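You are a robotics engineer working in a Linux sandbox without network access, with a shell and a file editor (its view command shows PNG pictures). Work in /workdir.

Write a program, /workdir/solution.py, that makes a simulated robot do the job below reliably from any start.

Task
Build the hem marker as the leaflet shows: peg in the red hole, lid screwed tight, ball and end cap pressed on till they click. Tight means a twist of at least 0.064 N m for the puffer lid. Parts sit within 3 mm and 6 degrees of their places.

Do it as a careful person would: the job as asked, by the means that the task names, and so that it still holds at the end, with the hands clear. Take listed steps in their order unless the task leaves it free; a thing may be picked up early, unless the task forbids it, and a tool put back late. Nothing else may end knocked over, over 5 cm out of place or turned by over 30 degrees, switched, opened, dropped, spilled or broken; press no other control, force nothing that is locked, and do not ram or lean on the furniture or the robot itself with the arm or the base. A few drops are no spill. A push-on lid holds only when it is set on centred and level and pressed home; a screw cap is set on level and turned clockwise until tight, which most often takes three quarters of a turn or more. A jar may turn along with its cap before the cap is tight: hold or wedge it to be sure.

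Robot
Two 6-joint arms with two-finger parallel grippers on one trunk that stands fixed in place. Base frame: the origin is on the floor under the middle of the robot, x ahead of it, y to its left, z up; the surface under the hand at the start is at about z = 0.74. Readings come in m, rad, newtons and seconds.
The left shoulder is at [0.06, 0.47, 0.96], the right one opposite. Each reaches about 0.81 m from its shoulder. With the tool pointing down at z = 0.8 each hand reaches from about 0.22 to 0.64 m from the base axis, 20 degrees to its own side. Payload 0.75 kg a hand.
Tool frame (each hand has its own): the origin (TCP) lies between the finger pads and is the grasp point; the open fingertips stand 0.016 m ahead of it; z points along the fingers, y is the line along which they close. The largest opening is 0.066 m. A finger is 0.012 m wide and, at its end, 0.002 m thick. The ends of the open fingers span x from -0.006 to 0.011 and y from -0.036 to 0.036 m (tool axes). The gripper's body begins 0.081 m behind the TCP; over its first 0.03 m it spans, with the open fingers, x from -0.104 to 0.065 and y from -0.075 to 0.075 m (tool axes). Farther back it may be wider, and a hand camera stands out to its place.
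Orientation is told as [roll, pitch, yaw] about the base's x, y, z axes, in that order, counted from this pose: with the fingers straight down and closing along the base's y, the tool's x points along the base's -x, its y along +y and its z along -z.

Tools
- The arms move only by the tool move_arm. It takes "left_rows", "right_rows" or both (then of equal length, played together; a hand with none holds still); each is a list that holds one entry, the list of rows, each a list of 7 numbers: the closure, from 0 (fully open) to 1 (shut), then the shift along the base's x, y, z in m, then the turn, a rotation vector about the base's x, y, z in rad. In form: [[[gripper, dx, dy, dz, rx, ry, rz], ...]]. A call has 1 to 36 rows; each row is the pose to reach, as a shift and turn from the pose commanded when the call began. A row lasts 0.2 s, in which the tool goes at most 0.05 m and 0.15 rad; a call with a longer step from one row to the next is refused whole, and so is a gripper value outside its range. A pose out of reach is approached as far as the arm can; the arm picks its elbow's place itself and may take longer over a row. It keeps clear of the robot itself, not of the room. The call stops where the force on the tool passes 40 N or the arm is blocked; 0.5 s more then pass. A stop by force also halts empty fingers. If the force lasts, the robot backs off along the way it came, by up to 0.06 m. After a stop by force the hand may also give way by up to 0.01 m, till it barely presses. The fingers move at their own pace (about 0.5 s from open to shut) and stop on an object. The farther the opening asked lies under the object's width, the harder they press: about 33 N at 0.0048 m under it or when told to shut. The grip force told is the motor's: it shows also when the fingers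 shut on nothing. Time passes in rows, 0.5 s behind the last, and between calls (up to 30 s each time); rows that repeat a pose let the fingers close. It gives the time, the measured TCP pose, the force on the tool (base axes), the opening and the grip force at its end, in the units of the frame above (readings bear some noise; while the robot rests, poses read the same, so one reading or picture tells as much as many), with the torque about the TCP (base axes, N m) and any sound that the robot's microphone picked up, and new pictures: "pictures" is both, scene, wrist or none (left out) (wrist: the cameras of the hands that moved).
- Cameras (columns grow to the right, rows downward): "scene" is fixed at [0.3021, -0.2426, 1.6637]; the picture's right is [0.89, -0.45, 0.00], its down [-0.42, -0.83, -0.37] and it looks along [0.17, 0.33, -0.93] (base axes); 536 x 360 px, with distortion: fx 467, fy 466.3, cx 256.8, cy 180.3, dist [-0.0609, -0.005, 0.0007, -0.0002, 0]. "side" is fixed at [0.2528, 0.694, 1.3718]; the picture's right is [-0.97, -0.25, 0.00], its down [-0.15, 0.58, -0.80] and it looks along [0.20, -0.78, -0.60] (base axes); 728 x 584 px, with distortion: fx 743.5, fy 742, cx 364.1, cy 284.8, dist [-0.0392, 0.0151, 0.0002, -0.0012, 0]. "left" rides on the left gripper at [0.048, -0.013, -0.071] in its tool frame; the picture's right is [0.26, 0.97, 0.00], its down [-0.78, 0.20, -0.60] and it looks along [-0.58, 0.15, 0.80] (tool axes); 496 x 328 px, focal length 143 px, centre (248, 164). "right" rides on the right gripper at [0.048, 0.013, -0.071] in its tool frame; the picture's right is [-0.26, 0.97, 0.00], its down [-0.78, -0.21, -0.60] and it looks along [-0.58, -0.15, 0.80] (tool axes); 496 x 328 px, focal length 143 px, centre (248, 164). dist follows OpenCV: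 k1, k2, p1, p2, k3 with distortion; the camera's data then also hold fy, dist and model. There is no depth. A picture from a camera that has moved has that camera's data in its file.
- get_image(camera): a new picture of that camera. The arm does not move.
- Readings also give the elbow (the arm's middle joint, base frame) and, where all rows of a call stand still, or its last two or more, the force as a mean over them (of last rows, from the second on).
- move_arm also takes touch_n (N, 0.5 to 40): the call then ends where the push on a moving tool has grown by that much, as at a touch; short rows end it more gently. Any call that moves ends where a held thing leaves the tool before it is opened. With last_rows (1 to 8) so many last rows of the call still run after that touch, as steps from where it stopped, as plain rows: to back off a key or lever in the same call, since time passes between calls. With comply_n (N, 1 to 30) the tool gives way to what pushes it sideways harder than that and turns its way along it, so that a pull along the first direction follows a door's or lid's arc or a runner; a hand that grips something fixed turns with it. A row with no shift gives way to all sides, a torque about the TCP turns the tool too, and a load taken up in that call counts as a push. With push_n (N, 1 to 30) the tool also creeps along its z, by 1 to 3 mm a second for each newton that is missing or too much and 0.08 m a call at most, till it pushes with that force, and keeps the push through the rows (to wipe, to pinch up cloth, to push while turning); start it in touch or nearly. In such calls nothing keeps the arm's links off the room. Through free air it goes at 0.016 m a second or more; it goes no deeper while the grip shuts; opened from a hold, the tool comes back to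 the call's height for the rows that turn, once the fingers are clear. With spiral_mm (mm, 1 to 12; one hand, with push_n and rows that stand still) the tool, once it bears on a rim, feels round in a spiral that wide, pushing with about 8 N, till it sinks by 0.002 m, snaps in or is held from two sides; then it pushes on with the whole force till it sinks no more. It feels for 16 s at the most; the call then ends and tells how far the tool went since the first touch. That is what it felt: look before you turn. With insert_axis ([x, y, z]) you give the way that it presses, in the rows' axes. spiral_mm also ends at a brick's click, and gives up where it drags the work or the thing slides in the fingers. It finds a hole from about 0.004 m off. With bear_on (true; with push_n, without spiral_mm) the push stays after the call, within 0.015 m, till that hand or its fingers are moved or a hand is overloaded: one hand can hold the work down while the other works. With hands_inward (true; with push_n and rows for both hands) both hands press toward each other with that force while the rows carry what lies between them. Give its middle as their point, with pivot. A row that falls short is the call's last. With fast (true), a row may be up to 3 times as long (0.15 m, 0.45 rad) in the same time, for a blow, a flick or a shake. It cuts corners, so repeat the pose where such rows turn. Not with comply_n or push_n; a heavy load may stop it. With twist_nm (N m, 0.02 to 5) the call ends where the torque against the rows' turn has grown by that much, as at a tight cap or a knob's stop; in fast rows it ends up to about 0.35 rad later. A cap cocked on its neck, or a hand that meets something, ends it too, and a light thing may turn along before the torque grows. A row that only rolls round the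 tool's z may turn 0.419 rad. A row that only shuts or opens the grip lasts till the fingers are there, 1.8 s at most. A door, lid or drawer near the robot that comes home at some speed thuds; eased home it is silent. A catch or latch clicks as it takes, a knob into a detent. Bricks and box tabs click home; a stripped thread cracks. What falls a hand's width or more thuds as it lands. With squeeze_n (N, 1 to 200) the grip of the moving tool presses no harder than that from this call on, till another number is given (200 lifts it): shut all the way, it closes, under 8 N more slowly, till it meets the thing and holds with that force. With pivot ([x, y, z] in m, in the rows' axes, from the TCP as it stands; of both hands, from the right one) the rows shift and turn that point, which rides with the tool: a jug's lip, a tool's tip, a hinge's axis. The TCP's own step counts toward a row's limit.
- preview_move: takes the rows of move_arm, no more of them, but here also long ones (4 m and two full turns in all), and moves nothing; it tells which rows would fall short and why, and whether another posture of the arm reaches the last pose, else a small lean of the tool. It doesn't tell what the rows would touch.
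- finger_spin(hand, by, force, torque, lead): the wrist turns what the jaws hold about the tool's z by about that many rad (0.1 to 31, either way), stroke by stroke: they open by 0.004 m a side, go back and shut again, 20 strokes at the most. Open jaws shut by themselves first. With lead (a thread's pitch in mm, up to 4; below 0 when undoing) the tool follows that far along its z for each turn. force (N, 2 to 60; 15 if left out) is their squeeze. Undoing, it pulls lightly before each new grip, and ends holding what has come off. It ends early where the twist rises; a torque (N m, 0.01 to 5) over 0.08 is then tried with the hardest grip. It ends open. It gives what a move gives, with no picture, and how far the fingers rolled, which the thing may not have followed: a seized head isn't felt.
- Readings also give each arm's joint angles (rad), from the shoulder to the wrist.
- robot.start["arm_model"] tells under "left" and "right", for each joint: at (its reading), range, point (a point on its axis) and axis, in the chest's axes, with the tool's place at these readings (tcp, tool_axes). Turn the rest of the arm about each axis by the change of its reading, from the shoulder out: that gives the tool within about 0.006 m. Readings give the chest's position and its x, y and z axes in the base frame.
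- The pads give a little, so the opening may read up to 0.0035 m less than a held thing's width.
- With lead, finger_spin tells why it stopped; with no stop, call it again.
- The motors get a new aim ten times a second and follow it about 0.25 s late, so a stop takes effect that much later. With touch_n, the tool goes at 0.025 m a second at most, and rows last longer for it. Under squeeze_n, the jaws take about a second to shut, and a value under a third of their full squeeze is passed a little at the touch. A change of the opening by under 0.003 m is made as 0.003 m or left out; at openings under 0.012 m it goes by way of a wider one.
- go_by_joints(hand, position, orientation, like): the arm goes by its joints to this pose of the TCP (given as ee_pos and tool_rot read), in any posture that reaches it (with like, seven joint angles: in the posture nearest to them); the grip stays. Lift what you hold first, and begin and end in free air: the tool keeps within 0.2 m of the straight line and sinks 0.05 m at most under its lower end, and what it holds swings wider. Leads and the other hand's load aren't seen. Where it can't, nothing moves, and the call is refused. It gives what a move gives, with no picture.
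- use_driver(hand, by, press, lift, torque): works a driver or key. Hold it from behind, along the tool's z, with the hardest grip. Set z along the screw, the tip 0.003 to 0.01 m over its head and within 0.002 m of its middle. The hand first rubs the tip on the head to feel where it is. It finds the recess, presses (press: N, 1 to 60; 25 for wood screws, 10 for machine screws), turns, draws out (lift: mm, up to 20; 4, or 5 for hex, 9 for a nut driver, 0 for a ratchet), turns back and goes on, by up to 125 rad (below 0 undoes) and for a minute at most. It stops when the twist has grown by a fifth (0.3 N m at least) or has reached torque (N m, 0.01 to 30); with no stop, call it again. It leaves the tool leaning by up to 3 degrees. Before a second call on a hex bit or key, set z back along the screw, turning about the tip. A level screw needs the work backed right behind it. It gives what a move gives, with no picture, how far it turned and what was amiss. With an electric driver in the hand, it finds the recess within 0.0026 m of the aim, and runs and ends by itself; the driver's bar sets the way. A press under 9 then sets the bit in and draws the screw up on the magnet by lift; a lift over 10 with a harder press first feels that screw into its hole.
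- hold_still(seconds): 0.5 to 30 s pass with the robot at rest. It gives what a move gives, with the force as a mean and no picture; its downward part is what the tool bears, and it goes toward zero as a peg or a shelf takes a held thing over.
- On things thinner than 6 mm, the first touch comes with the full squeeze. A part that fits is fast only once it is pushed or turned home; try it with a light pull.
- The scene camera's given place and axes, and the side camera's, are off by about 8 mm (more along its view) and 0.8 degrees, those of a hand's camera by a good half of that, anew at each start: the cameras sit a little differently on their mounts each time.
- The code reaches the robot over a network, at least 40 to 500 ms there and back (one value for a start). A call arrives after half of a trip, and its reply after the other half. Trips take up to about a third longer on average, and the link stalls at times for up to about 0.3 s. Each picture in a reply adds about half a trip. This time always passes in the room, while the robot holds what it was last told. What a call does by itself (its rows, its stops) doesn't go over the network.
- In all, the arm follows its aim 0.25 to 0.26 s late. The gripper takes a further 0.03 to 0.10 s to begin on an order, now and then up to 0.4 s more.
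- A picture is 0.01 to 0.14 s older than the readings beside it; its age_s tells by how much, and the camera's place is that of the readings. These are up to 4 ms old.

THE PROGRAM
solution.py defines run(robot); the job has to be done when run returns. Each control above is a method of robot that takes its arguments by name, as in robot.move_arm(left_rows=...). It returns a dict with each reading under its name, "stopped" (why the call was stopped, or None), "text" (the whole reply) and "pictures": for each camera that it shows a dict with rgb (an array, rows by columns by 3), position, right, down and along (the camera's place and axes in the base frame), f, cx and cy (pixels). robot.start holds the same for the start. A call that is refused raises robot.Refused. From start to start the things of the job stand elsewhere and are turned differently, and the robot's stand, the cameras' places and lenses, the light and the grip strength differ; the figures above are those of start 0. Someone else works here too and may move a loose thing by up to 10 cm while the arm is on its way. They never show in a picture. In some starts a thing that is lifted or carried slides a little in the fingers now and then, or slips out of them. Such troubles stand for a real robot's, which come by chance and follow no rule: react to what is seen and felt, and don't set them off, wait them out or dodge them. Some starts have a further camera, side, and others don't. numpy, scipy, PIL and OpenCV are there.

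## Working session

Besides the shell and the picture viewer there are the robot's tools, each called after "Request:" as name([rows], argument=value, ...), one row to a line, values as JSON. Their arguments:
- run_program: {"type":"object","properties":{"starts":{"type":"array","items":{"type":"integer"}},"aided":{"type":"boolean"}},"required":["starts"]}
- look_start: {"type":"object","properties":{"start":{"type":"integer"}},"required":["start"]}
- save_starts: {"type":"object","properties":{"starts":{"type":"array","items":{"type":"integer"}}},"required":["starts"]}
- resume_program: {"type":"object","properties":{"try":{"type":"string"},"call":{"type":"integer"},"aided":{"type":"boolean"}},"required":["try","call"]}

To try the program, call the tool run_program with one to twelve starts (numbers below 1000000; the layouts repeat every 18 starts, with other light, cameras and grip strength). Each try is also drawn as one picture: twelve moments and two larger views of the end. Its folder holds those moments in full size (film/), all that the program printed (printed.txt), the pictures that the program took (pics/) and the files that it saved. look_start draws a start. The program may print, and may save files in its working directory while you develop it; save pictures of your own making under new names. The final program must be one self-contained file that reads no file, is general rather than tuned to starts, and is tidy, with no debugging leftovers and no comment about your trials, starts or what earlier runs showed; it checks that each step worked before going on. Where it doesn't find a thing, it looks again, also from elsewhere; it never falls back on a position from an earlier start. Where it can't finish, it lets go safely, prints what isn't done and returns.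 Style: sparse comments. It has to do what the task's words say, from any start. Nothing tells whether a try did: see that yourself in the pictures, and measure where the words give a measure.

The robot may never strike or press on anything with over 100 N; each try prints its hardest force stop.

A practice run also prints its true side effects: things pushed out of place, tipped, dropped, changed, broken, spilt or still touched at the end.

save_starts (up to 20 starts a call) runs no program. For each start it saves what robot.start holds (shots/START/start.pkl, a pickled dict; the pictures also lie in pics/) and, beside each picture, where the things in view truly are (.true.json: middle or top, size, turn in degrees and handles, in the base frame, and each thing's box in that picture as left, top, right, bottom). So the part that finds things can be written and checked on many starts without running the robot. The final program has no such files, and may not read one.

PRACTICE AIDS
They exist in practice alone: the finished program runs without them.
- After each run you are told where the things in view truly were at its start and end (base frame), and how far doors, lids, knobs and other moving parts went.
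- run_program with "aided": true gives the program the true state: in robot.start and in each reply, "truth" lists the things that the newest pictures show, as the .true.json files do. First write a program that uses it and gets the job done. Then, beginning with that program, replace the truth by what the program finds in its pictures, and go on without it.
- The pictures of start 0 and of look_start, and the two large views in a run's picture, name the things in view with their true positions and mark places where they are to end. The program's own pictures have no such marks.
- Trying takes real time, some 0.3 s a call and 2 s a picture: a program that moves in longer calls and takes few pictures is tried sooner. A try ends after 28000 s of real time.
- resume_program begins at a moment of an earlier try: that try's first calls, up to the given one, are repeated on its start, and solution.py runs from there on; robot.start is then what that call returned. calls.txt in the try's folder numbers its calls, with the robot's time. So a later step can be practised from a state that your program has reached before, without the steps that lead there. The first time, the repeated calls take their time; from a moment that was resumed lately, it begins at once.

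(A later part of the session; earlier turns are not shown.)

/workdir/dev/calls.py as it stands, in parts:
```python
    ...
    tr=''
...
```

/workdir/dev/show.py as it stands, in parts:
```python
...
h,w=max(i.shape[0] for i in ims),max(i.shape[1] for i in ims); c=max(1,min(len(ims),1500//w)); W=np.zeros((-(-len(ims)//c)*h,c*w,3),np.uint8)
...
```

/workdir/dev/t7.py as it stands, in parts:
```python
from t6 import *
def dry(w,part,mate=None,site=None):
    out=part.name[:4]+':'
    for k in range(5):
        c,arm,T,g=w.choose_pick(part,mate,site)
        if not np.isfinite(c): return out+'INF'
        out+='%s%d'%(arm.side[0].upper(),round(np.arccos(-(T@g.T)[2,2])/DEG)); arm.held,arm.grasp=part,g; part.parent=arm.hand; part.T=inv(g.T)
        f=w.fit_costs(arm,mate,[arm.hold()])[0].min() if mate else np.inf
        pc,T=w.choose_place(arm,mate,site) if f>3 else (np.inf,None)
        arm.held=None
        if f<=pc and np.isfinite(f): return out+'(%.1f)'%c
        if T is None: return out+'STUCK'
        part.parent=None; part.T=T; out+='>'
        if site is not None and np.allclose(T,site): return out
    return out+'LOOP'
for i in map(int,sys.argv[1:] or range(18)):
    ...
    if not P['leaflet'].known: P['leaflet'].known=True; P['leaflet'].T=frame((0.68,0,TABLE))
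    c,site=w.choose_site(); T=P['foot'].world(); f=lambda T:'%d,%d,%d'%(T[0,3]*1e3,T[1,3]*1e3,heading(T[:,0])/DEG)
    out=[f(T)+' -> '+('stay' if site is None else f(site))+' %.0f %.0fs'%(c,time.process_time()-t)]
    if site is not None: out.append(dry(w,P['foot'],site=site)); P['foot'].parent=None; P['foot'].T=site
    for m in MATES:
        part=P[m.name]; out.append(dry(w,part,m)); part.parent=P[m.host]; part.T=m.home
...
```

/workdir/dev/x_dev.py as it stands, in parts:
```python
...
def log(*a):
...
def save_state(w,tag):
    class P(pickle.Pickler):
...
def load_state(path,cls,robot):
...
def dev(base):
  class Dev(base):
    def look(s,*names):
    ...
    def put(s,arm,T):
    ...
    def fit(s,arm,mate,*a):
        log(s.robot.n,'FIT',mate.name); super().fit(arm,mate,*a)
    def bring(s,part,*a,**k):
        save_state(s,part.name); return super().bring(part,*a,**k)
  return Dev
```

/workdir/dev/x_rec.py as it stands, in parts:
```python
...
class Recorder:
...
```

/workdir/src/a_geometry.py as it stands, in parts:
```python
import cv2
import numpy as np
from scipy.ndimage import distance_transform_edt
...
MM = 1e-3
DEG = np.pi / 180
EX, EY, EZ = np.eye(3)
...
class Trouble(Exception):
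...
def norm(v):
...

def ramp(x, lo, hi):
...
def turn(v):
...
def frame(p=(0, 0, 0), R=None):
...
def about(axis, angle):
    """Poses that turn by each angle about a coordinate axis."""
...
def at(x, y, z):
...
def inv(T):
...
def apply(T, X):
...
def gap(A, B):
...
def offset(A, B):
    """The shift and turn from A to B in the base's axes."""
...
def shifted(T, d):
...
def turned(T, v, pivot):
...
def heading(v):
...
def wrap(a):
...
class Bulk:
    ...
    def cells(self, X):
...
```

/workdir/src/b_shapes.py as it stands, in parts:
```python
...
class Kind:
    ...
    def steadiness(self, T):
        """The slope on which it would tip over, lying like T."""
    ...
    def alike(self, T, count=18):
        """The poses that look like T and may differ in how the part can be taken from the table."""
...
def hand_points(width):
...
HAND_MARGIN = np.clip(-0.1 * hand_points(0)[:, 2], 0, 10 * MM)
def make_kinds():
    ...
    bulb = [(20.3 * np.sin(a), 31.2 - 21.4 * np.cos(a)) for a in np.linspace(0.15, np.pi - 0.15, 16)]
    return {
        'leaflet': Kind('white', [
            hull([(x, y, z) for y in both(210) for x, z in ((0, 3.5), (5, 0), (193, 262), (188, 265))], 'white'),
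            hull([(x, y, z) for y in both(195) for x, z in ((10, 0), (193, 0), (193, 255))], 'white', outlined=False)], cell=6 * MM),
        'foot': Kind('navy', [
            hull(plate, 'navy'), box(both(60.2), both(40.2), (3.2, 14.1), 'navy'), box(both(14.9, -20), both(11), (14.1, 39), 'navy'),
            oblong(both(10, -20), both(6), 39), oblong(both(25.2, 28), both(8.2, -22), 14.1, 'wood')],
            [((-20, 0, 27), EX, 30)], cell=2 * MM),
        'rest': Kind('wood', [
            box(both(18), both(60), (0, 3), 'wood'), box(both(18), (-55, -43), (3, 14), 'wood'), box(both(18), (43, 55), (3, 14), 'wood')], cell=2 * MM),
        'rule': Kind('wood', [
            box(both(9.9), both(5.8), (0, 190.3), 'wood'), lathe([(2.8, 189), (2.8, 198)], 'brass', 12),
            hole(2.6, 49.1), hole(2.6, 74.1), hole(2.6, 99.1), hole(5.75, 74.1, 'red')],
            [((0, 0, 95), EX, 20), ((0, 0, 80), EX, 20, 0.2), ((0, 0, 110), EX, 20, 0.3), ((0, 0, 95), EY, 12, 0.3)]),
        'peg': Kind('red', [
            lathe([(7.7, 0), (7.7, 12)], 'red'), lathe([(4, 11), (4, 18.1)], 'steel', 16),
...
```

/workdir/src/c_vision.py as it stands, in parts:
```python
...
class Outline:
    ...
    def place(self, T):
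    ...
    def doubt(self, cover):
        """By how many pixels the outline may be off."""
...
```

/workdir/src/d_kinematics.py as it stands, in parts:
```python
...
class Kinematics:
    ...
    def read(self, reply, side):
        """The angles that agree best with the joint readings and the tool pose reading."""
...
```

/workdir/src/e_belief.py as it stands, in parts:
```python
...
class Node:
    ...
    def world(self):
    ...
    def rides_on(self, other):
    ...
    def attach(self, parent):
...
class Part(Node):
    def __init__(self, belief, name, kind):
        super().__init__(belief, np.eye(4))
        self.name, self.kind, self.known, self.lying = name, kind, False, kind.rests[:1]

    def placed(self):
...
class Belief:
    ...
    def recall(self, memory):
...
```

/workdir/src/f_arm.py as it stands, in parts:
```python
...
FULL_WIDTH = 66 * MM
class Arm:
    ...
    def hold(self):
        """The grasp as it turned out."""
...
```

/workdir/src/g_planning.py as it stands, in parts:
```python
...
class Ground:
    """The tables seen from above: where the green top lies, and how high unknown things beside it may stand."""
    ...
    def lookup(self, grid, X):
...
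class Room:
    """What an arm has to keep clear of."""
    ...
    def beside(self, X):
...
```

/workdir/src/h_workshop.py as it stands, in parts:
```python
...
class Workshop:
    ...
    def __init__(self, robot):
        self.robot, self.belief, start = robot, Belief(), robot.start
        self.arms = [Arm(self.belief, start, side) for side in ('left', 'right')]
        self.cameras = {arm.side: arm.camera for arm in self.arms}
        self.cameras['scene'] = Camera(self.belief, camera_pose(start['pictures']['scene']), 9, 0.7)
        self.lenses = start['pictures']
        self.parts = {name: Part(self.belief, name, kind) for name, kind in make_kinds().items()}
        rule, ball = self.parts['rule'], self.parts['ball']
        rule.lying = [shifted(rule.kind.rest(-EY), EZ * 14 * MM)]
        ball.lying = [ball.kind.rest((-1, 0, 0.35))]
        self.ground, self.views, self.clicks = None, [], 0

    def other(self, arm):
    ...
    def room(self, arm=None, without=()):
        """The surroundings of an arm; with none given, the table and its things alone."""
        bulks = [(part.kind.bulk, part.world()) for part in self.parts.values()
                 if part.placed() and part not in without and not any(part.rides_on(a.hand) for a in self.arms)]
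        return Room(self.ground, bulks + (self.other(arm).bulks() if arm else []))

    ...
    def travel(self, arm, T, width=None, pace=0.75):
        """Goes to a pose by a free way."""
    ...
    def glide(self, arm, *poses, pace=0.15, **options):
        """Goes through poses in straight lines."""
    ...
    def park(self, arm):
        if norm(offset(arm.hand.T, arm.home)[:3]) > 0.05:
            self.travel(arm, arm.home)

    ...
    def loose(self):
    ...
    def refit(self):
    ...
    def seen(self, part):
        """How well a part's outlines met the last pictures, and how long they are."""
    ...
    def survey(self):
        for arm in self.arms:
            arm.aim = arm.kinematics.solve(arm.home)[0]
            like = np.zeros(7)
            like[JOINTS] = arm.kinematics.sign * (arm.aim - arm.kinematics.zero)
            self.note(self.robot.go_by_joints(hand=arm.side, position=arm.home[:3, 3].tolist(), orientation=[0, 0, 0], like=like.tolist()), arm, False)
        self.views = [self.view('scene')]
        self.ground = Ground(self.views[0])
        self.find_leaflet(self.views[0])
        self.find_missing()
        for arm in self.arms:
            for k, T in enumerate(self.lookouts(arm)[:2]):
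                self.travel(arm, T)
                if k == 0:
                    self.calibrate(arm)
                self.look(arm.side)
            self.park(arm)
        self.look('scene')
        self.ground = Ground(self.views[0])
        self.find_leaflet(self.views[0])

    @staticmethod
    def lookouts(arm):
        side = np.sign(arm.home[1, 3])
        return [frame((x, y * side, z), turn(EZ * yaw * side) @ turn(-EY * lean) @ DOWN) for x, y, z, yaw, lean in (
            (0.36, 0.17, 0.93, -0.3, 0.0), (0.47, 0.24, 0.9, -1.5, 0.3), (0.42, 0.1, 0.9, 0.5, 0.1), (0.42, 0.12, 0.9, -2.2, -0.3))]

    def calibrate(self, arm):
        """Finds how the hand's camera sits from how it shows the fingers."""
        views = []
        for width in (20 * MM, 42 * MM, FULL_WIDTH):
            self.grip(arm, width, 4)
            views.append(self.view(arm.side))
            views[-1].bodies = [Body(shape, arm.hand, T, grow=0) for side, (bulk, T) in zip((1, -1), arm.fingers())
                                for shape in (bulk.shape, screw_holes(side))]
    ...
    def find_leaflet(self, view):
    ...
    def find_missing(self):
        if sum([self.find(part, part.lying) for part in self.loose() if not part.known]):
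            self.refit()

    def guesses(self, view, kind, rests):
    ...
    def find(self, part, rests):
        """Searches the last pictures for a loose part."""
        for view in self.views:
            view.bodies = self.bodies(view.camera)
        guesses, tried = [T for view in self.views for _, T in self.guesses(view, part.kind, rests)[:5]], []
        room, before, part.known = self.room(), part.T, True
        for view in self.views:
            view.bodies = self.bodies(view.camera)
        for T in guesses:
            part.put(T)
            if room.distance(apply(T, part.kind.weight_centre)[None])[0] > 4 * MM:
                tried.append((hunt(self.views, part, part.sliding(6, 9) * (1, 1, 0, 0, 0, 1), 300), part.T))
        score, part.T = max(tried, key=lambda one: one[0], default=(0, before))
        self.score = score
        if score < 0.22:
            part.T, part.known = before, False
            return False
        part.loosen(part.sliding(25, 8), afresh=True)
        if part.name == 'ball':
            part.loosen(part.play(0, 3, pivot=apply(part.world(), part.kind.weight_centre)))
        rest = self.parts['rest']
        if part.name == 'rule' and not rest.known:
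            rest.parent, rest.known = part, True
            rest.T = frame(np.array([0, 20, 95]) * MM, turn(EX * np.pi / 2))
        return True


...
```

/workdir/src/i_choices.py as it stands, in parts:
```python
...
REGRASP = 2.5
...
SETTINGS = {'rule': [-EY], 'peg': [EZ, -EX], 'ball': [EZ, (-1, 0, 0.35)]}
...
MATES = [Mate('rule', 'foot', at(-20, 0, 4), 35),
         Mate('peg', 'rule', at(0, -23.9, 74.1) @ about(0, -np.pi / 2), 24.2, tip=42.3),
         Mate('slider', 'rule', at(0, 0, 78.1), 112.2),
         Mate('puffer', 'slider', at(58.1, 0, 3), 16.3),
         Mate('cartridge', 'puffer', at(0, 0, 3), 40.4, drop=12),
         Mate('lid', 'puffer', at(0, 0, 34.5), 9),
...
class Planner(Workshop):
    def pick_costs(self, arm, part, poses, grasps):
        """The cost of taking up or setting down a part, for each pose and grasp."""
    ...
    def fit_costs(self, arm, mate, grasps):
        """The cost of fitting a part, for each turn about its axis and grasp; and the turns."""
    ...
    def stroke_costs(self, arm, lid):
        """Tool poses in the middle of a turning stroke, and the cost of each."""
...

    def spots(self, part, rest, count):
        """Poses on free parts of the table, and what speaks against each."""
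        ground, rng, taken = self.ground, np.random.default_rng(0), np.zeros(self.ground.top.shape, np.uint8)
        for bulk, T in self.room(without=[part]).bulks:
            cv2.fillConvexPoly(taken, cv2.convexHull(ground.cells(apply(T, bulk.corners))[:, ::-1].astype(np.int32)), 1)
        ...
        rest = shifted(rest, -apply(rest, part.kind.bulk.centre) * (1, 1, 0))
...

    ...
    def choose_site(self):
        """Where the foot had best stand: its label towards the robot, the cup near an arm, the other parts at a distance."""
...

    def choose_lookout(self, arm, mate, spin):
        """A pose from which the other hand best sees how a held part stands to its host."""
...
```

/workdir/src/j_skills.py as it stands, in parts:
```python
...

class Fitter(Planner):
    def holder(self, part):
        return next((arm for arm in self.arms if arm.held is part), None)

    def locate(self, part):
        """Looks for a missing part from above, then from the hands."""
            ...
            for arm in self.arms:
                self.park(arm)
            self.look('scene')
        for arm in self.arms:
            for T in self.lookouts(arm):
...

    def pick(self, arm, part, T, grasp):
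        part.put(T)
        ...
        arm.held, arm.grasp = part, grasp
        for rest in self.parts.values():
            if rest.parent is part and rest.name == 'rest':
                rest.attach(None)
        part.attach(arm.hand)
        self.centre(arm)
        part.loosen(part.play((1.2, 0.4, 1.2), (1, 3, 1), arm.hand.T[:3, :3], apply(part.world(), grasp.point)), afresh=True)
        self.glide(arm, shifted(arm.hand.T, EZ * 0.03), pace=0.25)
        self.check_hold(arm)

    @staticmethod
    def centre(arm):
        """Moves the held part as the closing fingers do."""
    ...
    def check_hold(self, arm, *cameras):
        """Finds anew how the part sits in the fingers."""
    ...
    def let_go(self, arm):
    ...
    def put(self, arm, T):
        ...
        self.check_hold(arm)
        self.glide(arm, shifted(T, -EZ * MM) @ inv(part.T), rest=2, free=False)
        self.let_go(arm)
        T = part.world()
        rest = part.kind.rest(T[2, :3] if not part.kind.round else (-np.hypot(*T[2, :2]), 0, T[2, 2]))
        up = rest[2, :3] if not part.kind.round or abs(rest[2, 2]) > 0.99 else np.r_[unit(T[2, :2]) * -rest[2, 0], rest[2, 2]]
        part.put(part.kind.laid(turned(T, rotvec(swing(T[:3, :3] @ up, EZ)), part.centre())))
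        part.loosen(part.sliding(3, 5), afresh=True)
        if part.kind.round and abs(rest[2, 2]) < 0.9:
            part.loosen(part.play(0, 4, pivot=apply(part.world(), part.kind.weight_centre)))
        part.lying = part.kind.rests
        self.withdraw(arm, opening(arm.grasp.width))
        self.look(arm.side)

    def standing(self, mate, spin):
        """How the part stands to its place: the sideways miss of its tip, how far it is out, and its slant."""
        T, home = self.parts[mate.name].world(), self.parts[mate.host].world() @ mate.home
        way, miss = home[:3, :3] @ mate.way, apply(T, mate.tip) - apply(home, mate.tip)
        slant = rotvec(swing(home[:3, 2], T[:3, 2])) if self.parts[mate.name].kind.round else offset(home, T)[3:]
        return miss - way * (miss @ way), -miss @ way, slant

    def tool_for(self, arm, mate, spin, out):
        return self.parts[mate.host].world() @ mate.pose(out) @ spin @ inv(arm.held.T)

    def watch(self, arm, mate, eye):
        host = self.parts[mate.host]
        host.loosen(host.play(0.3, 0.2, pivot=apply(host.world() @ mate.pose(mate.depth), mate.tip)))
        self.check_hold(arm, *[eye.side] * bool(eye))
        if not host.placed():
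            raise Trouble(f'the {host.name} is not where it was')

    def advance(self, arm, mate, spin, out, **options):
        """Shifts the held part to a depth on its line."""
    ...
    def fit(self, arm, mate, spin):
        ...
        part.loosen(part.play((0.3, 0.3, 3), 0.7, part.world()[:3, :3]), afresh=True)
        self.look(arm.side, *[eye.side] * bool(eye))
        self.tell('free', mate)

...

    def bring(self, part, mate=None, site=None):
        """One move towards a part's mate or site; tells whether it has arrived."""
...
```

```bash
cd /workdir
python3 - <<'E'
p='src/b_shapes.py'; s=open(p).read()
s=s.replace("[((-20, 0, 27), EX, 30)]","[((-20, 0, 27), EX, 30), ((-20, 0, 27), EY, 22)]")
open(p,'w').write(s)

p='src/h_workshop.py'; s=open(p).read()
s=s.replace("""        bulks = [(part.kind.bulk, part.world()) for part in self.parts.values()
                 if part.placed() and part not in without and not any(part.rides_on(a.hand) for a in self.arms)]
""","""        bulks = [(part.kind.bulk, part.world()) for part in self.parts.values()
                 if part.placed() and not any(map(part.rides_on, [*without, *(a.hand for a in self.arms)]))]
""")
s=s.replace("""        rest = self.parts['rest']
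        if part.name == 'rule' and not rest.known:
            rest.parent, rest.known = part, True
            rest.T = frame(np.array([0, 20, 95]) * MM, turn(EX * np.pi / 2))
""","")
s=s.replace("""        self.ground = Ground(self.views[0])
        self.find_leaflet(self.views[0])

""","""        self.ground = Ground(self.views[0])
        self.find_leaflet(self.views[0])
        self.locate(self.parts['rule'])
        self.parts['rest'].put(self.parts['rule'].world() @ at(0, 20, 95) @ about(0, np.pi / 2))
        self.parts['rest'].known = True

    def overview(self):
        \"\"\"Looks from above with the free hands out of the way, and searches anew for what is in doubt.\"\"\"
        for arm in self.arms:
            self.park(arm)
        for part in self.loose():
            part.known &= part.sure
        self.look('scene')

    def locate(self, part):
        \"\"\"Looks from the hands for a part that the overview did not show.\"\"\"
        for arm in self.arms:
            for T in self.lookouts(arm):
                if not (part.known or arm.held):
                    self.park(self.other(arm))
                    with suppress(Trouble):
                        self.travel(arm, T, FULL_WIDTH)
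                        self.look(arm.side)
        if not part.known:
            raise Trouble(f'the {part.name} is not to be seen')

""")
s=s.replace("""            self.park(arm)
        self.look('scene')
        self.ground = Ground""","""            self.park(arm)
        self.overview()
        self.ground = Ground""")
s=s.replace("if norm(offset(arm.hand.T, arm.home)[:3]) > 0.05:","if norm(offset(arm.hand.T, arm.home)[:3]) > 0.05 and not arm.held:")
s=s.replace("""        if sum([self.find(part, part.lying) for part in self.loose() if not part.known]):
            self.refit()
""","""        found = [part for part in self.loose() if not part.known and self.find(part, part.lying)]
        if found:
            self.refit()
        for part in found:
            part.sure = self.views[0].camera is self.cameras['scene'] and self.seen(part)[0] > 0.7
""")
s=s.replace("rule.lying = [shifted(rule.kind.rest(-EY), EZ * 14 * MM)]","rule.lying = [shifted(rule.kind.rest(-EY), EZ * up) for up in (14 * MM, 0)][:1]").replace("[shifted(rule.kind.rest(-EY), EZ * up) for up in (14 * MM, 0)][:1]","[shifted(rule.kind.rest(-EY), EZ * 14 * MM)]")
open(p,'w').write(s)

p='src/e_belief.py'; s=open(p).read()
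s=s.replace("self.name, self.kind, self.known, self.lying = name, kind, False, kind.rests[:1]","self.name, self.kind, self.lying = name, kind, kind.rests[:1]\n        self.known = self.sure = False")
open(p,'w').write(s)
p='src/a_geometry.py'; s=open(p).read()
s=s.replace("import cv2\n","from contextlib import suppress\n\nimport cv2\n",1)
open(p,'w').write(s)

p='src/i_choices.py'; s=open(p).read()
a=s.index("    def spots(self"); b=s.index("    def choose_lookout(")
s=s[:a]+'''    def leeway(self, part, poses):
        """How far a part stays from other things and from the table's edge, for poses in which it lies alike."""
        ground, taken = self.ground, np.zeros(self.ground.top.shape, np.uint8)
        for bulk, T in self.room(without=[part]).bulks:
            cv2.fillConvexPoly(taken, cv2.convexHull(ground.cells(apply(T, bulk.corners))[:, ::-1].astype(np.int32)), 1)
        free = np.minimum(distance_transform_edt(taken == 0) * ground.CELL, ground.inset - 0.012)
        skin = part.kind.skin[np.unique(np.floor(apply(poses[0], part.kind.skin)[:, :2] / 0.02), axis=0, return_index=True)[1]]
        corners = part.kind.bulk.corners[ConvexHull(apply(poses[0], part.kind.bulk.corners)[:, :2]).vertices]
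        points = np.vstack([skin] + [corners + (np.roll(corners, 1, 0) - corners) * t for t in np.arange(4) / 4])
        return np.concatenate([ground.lookup(free, points @ T[:, :3, :3].swapaxes(1, 2) + T[:, None, :3, 3]).min(1)
                               for T in np.array_split(poses, len(poses) // 2000 + 1)])

    def places(self, part):
        """Where a part might be put: groups of poses that look alike, and what speaks against each."""
        kind, rng, found = part.kind, np.random.default_rng(0), []
        for rest in map(kind.rest, SETTINGS.get(part.name, [EZ])):
            poses = about(2, rng.uniform(0, 2 * np.pi, 3000)) @ shifted(rest, -apply(rest, kind.bulk.centre) * (1, 1, 0))
            poses = shifted(poses, rng.normal((0.42, 0, 0), (0.08, 0.15, 0), (3000, 3)))
            room = self.leeway(part, poses)
            use = np.nonzero(room > 0.012)[0][:max(12000 // (len(kind.alike(rest)) * len(kind.grasps)), 14)]
            if len(use):
                found.append((np.array([kind.alike(T) for T in poses[use]]), ramp(room[use], 0.03, 0.012) + ramp(kind.steadiness(rest), 0.5, 0.1)))
        return found

    def prospects(self, part, fits):
        """The places with the cost of going on from each, and the cost of finishing by each arm and grasp."""
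        places = self.places(part)
        if not places:
            return [], fits
        handle = {arm: np.vstack([self.pick_costs(arm, part, groups, part.kind.grasps).min(1) for groups, _ in places]) for arm in self.arms}
        for _ in range(3):
            value = REGRASP + np.concatenate([cost for _, cost in places]) + np.min([(handle[arm] + fits[arm]).min(1) for arm in self.arms], axis=0)
            fits = {arm: np.minimum(fits[arm], (handle[arm] + value[:, None]).min(0)) for arm in self.arms}
        return list(zip([groups for groups, _ in places], np.split(value, np.cumsum([len(cost) for _, cost in places])))), fits

    def finishing(self, mate):
        return {arm: self.fit_costs(arm, mate, self.parts[mate.name].kind.grasps)[0].min(0) for arm in self.arms}

    def choose_pick(self, mate):
        """The cheapest arm, pose and grasp with which to begin bringing a part to its place."""
        part = self.parts[mate.name]
        poses = part.kind.alike(part.world())
        picks, fits = {arm: self.pick_costs(arm, part, poses, part.kind.grasps) for arm in self.arms}, self.finishing(mate)
        if min((picks[arm] + fits[arm]).min() for arm in self.arms) > REGRASP + 1.5:
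            fits = self.prospects(part, fits)[1]
        arm = min(self.arms, key=lambda arm: (picks[arm] + fits[arm]).min())
        total = picks[arm] + fits[arm]
        k, g = np.unravel_index(total.argmin(), total.shape)
        return total.min(), arm, poses[k], part.kind.grasps[g]

    def choose_place(self, arm, mate):
        """The cost of going on by way of the table with what an arm holds, and the place for that."""
        options = [(np.inf, None)]
        for groups, value in self.prospects(arm.held, self.finishing(mate))[0]:
            total = self.pick_costs(arm, arm.held, groups, [arm.hold()])[..., 0] + np.minimum(value, 50)[:, None]
            options.append((total.min(), groups[np.unravel_index(total.argmin(), total.shape)]))
        return min(options, key=lambda option: option[0])

    def outlook(self, site, mates):
        """Roughly the cost of the remaining steps with the foot standing at a site."""
        memory, total = self.belief.memory(), 0.0
        self.parts['foot'].put(site)
        for mate in mates:
            part = self.parts[mate.name]
            if part.known and not part.parent:
                ups = np.vstack([part.kind.alike(part.kind.rest(up))[:, 2, :3] for up in SETTINGS.get(part.name, [EZ])])
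                grasps = [g for g in part.kind.grasps if ((ups @ g.T[:3, 2] < -0.45) & (np.abs(ups @ g.T[:3, 1]) < 0.2)).any()][::3]
                picks = np.array([self.pick_costs(arm, part, part.kind.alike(part.world(), 9), grasps).min(0) for arm in self.arms])
                fits = np.array([self.fit_costs(arm, mate, grasps)[0].min(0) for arm in self.arms])
                total += min((picks + fits).min(), picks.min() + fits.min() + REGRASP + 1, 25)
            part.parent, part.T, part.known = self.parts[mate.host], mate.home, True
            if part.name == 'lid':
                total += min(*(2 * self.stroke_costs(arm, part)[1].min() for arm in self.arms), 25)
        self.belief.recall(memory)
        return total

    def drags(self, poses):
        """The cost of dragging the foot between poses in one go, and the arm and grasp for each."""
        foot, xy, yaw = self.parts['foot'], poses[:, :2, 3], np.arctan2(poses[:, 1, 0], poses[:, 0, 0])
        riders = Room(self.ground, [(p.kind.bulk, p.world()) for p in self.parts.values() if p is not foot and p.rides_on(foot)])
        grasps = [g for g in foot.kind.grasps if g.cost < 0.1 and all(
            (riders.beside(apply(foot.world() @ g.T @ at(0, 0, -back), hand_points(width))) - HAND_MARGIN).min() > 3 * MM
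            for back, width in ((0, g.width), (0, g.width + 0.02), (25, g.width + 0.02), (45, g.width + 0.02)))]
        handle = np.hstack([self.pick_costs(arm, foot, poses, grasps) for arm in self.arms]) if grasps else np.full((len(poses), 1), np.inf)
        i, j = np.nonzero(np.triu((norm(xy[:, None] - xy) < 0.09) & (np.abs(wrap(yaw[:, None] - yaw)) < 70 * DEG), 1))
        t = np.arange(1, 6)[:, None] / 6
        between = about(2, yaw[i] + t * wrap(yaw[j] - yaw[i]))
        between[..., :3, 3] = poses[i, :3, 3] + t[..., None] * (poses[j, :3, 3] - poses[i, :3, 3])
        room = self.leeway(foot, np.vstack([poses[:1], between.reshape(-1, 4, 4)]))
        least, effort = room[1:].reshape(5, -1).min(0), np.maximum(handle[i], handle[j])
        cost, means = np.full((2, len(poses), len(poses)), np.inf)
        cost[i, j] = cost[j, i] = np.where(least >= min(room[0], 7 * MM), 1.5 + 0.5 * effort.min(1) + ramp(least, 0.016, 0.007), np.inf)
        means[i, j] = means[j, i] = effort.argmin(1)
        return cost, lambda a, b: (self.arms[int(means[a, b]) // len(grasps)], grasps[int(means[a, b]) % len(grasps)])

    def choose_drag(self, mates, site=None):
        """Where the foot had best stand, and the arm, grasp and goal of the first drag on the way there, if any."""
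        foot, rng = self.parts['foot'], np.random.default_rng(0)
        poses = shifted(about(2, rng.uniform(0, 2 * np.pi, 9000)), foot.world()[:3, 3] + rng.normal(size=(9000, 3)) * rng.uniform(0.01, 0.12, (9000, 1)) * (1, 1, 0))
        poses = poses[self.leeway(foot, poses) > 0.011]
        poses = poses[np.sort(np.unique(np.floor(poses[:, :2, [0, 3]].reshape(-1, 4) / (0.25, 0.025, 0.25, 0.025)), axis=0, return_index=True)[1])]
        poses = np.array([foot.world(), foot.world() if site is None else site, *poses[:450]])
        cost, means = self.drags(poses)
        total, before = dijkstra(cost, indices=0, return_predecessors=True)
        best = 1
        if site is None or np.isinf(total[1]):
            yaw, cup = np.arctan2(poses[:, 1, 0], poses[:, 0, 0]), poses[:, :3] @ (0.038, 0, 0, 1)
            guess = 0.4 * total + np.min([5 * ramp(norm((cup - arm.kinematics.shoulder)[:, :2]), 0.59, 0.69) + 5 * ramp(np.abs(wrap(yaw - mid * DEG)), 0.3, 1.6)
                                          for arm, mid in zip(self.arms, (-180, -105))], axis=0)
            guess += sum(1.5 * ramp(norm((cup - part.centre())[:, :2]), 0.13, 0.06) for part in self.loose() if part is not foot)
            options, guess[:2] = [(self.outlook(poses[0], mates), 0)], np.inf
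            while len(options) < 8 and np.isfinite(guess).any():
                k = guess.argmin()
                options.append((1 + 0.7 * total[k] + self.outlook(poses[k], mates), k))
                guess[norm(poses[:, :3, 3] - poses[k, :3, 3]) / 0.05 + np.abs(wrap(yaw - yaw[k])) / 0.5 < 1] = np.inf
            self.score, best = min(options)
        first = best
        while before[first] > 0:
            first = before[first]
        return poses[best], (*means(0, first), poses[first]) if best else None

'''+s[b:]
open(p,'w').write(s)

p='src/j_skills.py'; s=open(p).read()
a=s.index("    def locate(self"); b=s.index("    def pick(self")
s=s[:a]+s[b:]
s=s.replace("    def pick(self, arm, part, T, grasp):","    def take(self, arm, part, T, grasp):")
s=s.replace("""        for rest in self.parts.values():
            if rest.parent is part and rest.name == 'rest':
                rest.attach(None)
""","")
s=s.replace("""afresh=True)
        self.glide(arm, shifted(arm.hand.T, EZ * 0.03), pace=0.25)
""","""afresh=True)

    def pick(self, arm, part, T, grasp):
        self.take(arm, part, T, grasp)
        self.glide(arm, shifted(arm.hand.T, EZ * 0.03), pace=0.25)
""")
s=s.replace("""        self.glide(arm, shifted(T, -EZ * MM) @ inv(part.T), rest=2, free=False)
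        self.let_go(arm)
""","""        self.glide(arm, shifted(T, -EZ * MM) @ inv(part.T), rest=2, free=False)
        self.leave(arm)

    def drag(self, arm, grasp, T):
        foot = self.parts['foot']
        self.take(arm, foot, foot.world(), grasp)
        goal = T @ inv(foot.T)
        self.glide(arm, goal, pace=0.3, free=False)
        miss = offset(arm.hand.T, goal)
        if norm(miss[:2]) > 4 * MM or abs(miss[5]) > 3 * DEG:
            self.glide(arm, shifted(turned(goal, EZ * miss[5], goal[:3, 3]), miss[:3] * (1, 1, 0)), free=False)
        self.glide(arm, arm.hand.T, free=False)
        self.leave(arm)

    def site_foot(self, mates):
        \"\"\"Drags the foot to where the remaining steps can be reached.\"\"\"
        foot, site = self.parts['foot'], None
        for _ in range(7):
            site, drag = self.choose_drag(mates, site)
            if drag:
                self.drag(*drag)
            miss = gap(site, foot.world())
            if norm(miss[:3]) < 0.012 and norm(miss[3:]) < 8 * DEG:
                break
        self.site = foot.world()

    def leave(self, arm):
        \"\"\"Lets go of a part that touches the table.\"\"\"
        part = arm.held
        self.let_go(arm)
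""")
s=s.replace("        part.lying = part.kind.rests\n        self.withdraw","        part.lying = part.kind.rests[:1 if part.name == 'foot' else None]\n        self.withdraw")
s=s.replace("self.check_hold(arm, *[eye.side] * bool(eye))","self.check_hold(arm, *([eye.side] if eye else []))").replace("self.look(arm.side, *[eye.side] * bool(eye))","self.look(arm.side, *([eye.side] if eye else []))")
a=s.index("    def bring(self")
s=s[:a]+'''    def bring(self, mate):
        """One move of a part towards its place; tells whether it has arrived."""
        part, foot = self.parts[mate.name], self.parts['foot']
        arm = self.holder(part)
        if not (arm and foot.known and foot.sure):
            self.overview()
            self.locate(foot)
        if not arm:
            if self.site is None or norm(gap(self.site, foot.world())[:3]) > 0.015:
                self.site_foot(MATES[MATES.index(mate):])
            self.locate(part)
            cost, arm, T, grasp = self.choose_pick(mate)
            if np.isinf(cost):
                self.site = None
                raise Trouble(f'no way to take the {part.name}')
            self.pick(arm, part, T, grasp)
        costs, spins = self.fit_costs(arm, mate, [arm.hold()])
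        cost, T = self.choose_place(arm, mate) if costs.min() > REGRASP + 0.5 else (np.inf, None)
        if cost < costs.min():
            self.put(arm, T)
            return False
        if np.isinf(costs.min()):
            raise Trouble(f'no way on with the {part.name}')
        self.fit(arm, mate, spins[costs.argmin()])
        return True
'''
s=s.replace("class Fitter(Planner):\n","class Fitter(Planner):\n    site = None\n\n")
s=s.replace("        if not host.placed():","        if not (host.placed() and self.parts['foot'].sure):")
open(p,'w').write(s)

p='dev/x_dev.py'; s=open(p).read()
s=s.replace("""    def bring(s,part,*a,**k):
        save_state(s,part.name); return super().bring(part,*a,**k)""","""    def drag(s,arm,g,T):
        f=lambda T:'%d,%d,%d'%(T[0,3]*1e3,T[1,3]*1e3,heading(T[:,0])/DEG)
        log(s.robot.n,'DRAG',arm.side,f(s.parts['foot'].world()),'->',f(T)); super().drag(arm,g,T); log('   got',f(s.parts['foot'].world()))
    def bring(s,mate):
        save_state(s,mate.name); return super().bring(mate)""")
open(p,'w').write(s)
p='dev/t7.py'; s=open(p).read()
s=s.replace("def dry(w,part,mate=None,site=None):","def dry(w,part,mate):").replace("choose_pick(part,mate,site)","choose_pick(mate)").replace("choose_place(arm,mate,site)","choose_place(arm,mate)").replace("        if site is not None and np.allclose(T,site): return out\n","")
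a=s.index("    c,site=w.choose_site()"); b=s.index("    for m in MATES")
s=s[:a]+"""    f=lambda T:'%d,%d,%d'%(T[0,3]*1e3,T[1,3]*1e3,heading(T[:,0])/DEG); out=[f(P['foot'].world())]; site=None
    for k in range(7):
        site,drag=w.choose_drag(MATES,site)
        if not drag: break
        P['foot'].put(drag[2]); out.append(drag[0].side[0].upper()+'>'+f(drag[2]))
        if np.allclose(site,drag[2]): break
    out.append('[%.0f %.0fs]'%(w.score,time.process_time()-t))
"""+s[b:]
open(p,'w').write(s)
E
cat > dev/x_try.py <<'E'
RESUME=None; UPTO=8
def run(robot):
    r=Recorder(robot)
    if RESUME: w=load_state(RESUME,dev(Fitter),r); r.n=int(RESUME.split('_')[-1][:-4])
    else: w=dev(Fitter)(r); w.survey()
    try:
        troubles=0
        for m in MATES[:UPTO]:
            while w.parts[m.name].parent is not w.parts[m.host]:
                try: w.bring(m)
                except Trouble as t:
                    log(r.n,'TROUBLE',t); troubles+=1
                    if troubles>2 or any(a.held for a in w.arms) and 'where' not in str(t): raise
        save_state(w,'end')
    except Exception:
        log(traceback.format_exc()); print(traceback.format_exc().splitlines()[-1])
E
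cd dev; (python3 t7.py 0 1 2 3 4 5 6 7 8 > /tmp/a.txt 2>&1 &) ; python3 t7.py 9 10 11 12 13 14 15 16 17 2>&1 | grep -v '^no'; sleep 25; grep -v '^no' /tmp/a.txt
```

```text
9 524,16,117 L>518,83,-179 L>520,45,-170 [25 9s] rule:INF peg:L48>L6(2.6) slid:L48(1.5) puff:R48(3.2) cart:R60(1.6) lid:L36(0.8) turn 1.1 ball:R14(1.2) cap:L48(1.9) 15s
10 521,-88,-88 [24 2s] rule:R42(0.6) peg:L48>L18(2.8) slid:L0>R36(1.6) puff:L12>R36(0.7) cart:R24(1.4) lid:R24(0.7) turn 0.7 ball:R2(0.8) cap:R48(1.6) 11s
11 466,98,72 L>476,107,105 L>462,44,174 [23 7s] rule:L6(1.4) peg:L48>L6(2.4) slid:L48(0.5) puff:R0>L36(1.0) cart:R36(1.4) lid:R36(1.3) turn 0.5 ball:R26(0.7) cap:R48(2.3) 12s
12 541,113,11 L>534,101,22 L>548,63,91 L>548,106,126 L>552,125,-167 [33 5s] rule:L6(1.5) peg:L48>L6(2.5) slid:L0>L48(0.5) puff:L48(4.4) cart:L60(4.3) lid:L36(1.6) turn 0.7 ball:R26(1.8) cap:L36(1.6) 13s
13 466,-92,-85 [13 4s] rule:R6(0.7) peg:L48>L6(2.5) slid:L60(1.3) puff:R12(0.6) cart:R12(1.3) lid:R24(0.6) turn 0.3 ball:R14(1.3) cap:R24(1.3) 8s
14 456,-64,92 R>482,-101,154 R>506,-101,-176 R>449,-49,-109 [18 9s] rule:R42(1.1) peg:R48>R6(2.5) slid:L48(0.9) puff:R12(0.6) cart:R12(1.3) lid:R12(0.5) turn 0.2 ball:R38(0.5) cap:L48(1.8) 12s
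15 570,53,-85 L>549,41,-153 L>574,110,-164 [28 7s] rule:L6(3.9) peg:R48>L18(2.6) slid:L60(1.4) puff:L36(1.1) cart:L48(1.8) lid:L36(0.8) turn 1.1 ball:L46(4.1) cap:L48(1.8) 17s
16 545,-114,-66 R>520,-163,-100 R>510,-127,-109 [22 8s] rule:R42(0.5) peg:L48>R30(2.8) slid:L24>R48(1.2) puff:R12(0.5) cart:R24(1.4) lid:R12(0.5) turn 0.3 ball:R19(2.9) cap:R36(1.6) 16s
17 523,70,-94 L>502,138,-157 L>498,60,179 [25 9s] rule:L42(0.5) peg:L48>L6(2.4) slid:L36(1.9) puff:R48>L36(2.7) cart:R60(1.7) lid:R48(1.1) turn 0.7 ball:L19(2.3) cap:L36(1.6) 18s
0 580,6,52 R>553,8,71 L>548,62,95 L>576,107,110 L>565,57,177 [60 10s] rule:INF peg:L48>L6(2.5) slid:L60(1.1) puff:R12>L60(2.4) cart:R60(2.3) lid:R48(2.3) turn 1.4 ball:R46(3.8) cap:L48(2.8) 19s
1 484,44,-59 L>412,18,-122 [16 6s] rule:L18(0.6) peg:L48>L18(2.6) slid:L24(1.1) puff:R24(0.6) cart:R36(1.4) lid:R24(0.6) turn 0.5 ball:R14(0.7) cap:R36(1.5) 9s
2 482,87,-107 L>460,43,-161 [18 6s] rule:L6(1.3) peg:L48>L18(2.6) slid:L48(1.2) puff:R36(0.8) cart:R36(1.4) lid:R36(1.5) turn 0.8 ball:R26(0.6) cap:R48(1.9) 9s
3 522,-13,-94 R>479,-51,-118 [23 3s] rule:L6(1.7) peg:R48>R30(2.7) slid:L48(1.3) puff:L24>R12(0.6) cart:R36(1.8) lid:R12(0.6) turn 0.3 ball:R19(1.5) cap:R36(1.4) 9s
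4 480,117,10 L>471,125,-46 L>485,123,-104 L>458,73,-174 [25 6s] rule:L6(2.5) peg:L48>L6(2.4) slid:L48(0.5) puff:R48(3.4) cart:R60(1.6) lid:R48(1.0) turn 0.3 ball:R48(3.5) cap:L24(1.4) 10s
5 498,-63,-87 R>426,-88,-122 [18 4s] rule:R54(1.1) peg:L48>L18(3.6) slid:L48(1.1) puff:R24(0.8) cart:R36(1.3) lid:R0(0.4) turn 0.2 ball:R2(1.2) cap:L48(2.5) 8s
6 509,20,-89 L>474,6,-109 [21 4s] rule:L6(1.0) peg:L48>L18(2.6) slid:L36(0.9) puff:R36(0.8) cart:L48(1.5) lid:R24(0.7) turn 0.7 ball:R21>R9(0.4) cap:L48(1.8) 19s
7 479,70,178 L>444,64,-178 [22 9s] rule:L6(3.4) peg:L48>L6(2.4) slid:L36(0.8) puff:R0>R60(1.9) cart:R36(1.4) lid:R48(1.0) turn 0.3 ball:R50(0.5) cap:R48(2.5) 17s
8 536,37,165 L>512,63,-168 [22 6s] rule:L18(1.0) peg:L48>L6(2.5) slid:L48(1.0) puff:R0>R60(1.6) cart:R60(1.7) lid:L24(1.0) turn 0.8 ball:R43(1.4) cap:L48(1.6) 14s
```

```bash
cd /workdir; ls; wc -l src/*.py dev/*.py; ls runs | tail
```

```text
dev
old
pics
runs
shots
solution.py
src
start0
v
   238 src/a_geometry.py
   151 src/b_shapes.py
   245 src/c_vision.py
    84 src/d_kinematics.py
   214 src/e_belief.py
   117 src/f_arm.py
   120 src/g_planning.py
   262 src/h_workshop.py
   221 src/i_choices.py
   223 src/j_skills.py
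    35 dev/base0.py
     5 dev/build.py
    11 dev/calls.py
    46 dev/fitfinger.py
    71 dev/fitparts.py
    10 dev/fric.py
    13 dev/fric2.py
    16 dev/fric3.py
    18 dev/fric4.py
    15 dev/hands.py
    28 dev/hands2.py
    21 dev/hull.py
    24 dev/kin0.py
    79 dev/lib.py
    28 dev/mv0.py
    31 dev/params.py
     5 dev/servo.py
    25 dev/sheet.py
    11 dev/show.py
    10 dev/t.py
    10 dev/t2.py
    16 dev/t3.py
    15 dev/t4.py
    18 dev/t5.py
    26 dev/t6.py
    28 dev/t7.py
    21 dev/t_survey.py
    17 dev/topdown.py
    38 dev/tri.py
    33 dev/truth.py
    15 dev/x_collect.py
    56 dev/x_dev.py
    39 dev/x_fric.py
    11 dev/x_rec.py
    27 dev/x_rep.py
    59 dev/x_servo.py
    16 dev/x_try.py
  2822 total
012_start3
012_start4
012_start5
012_start6
012_start7
012_start8
013_start13
013_start6
014_start13
014_start6
```

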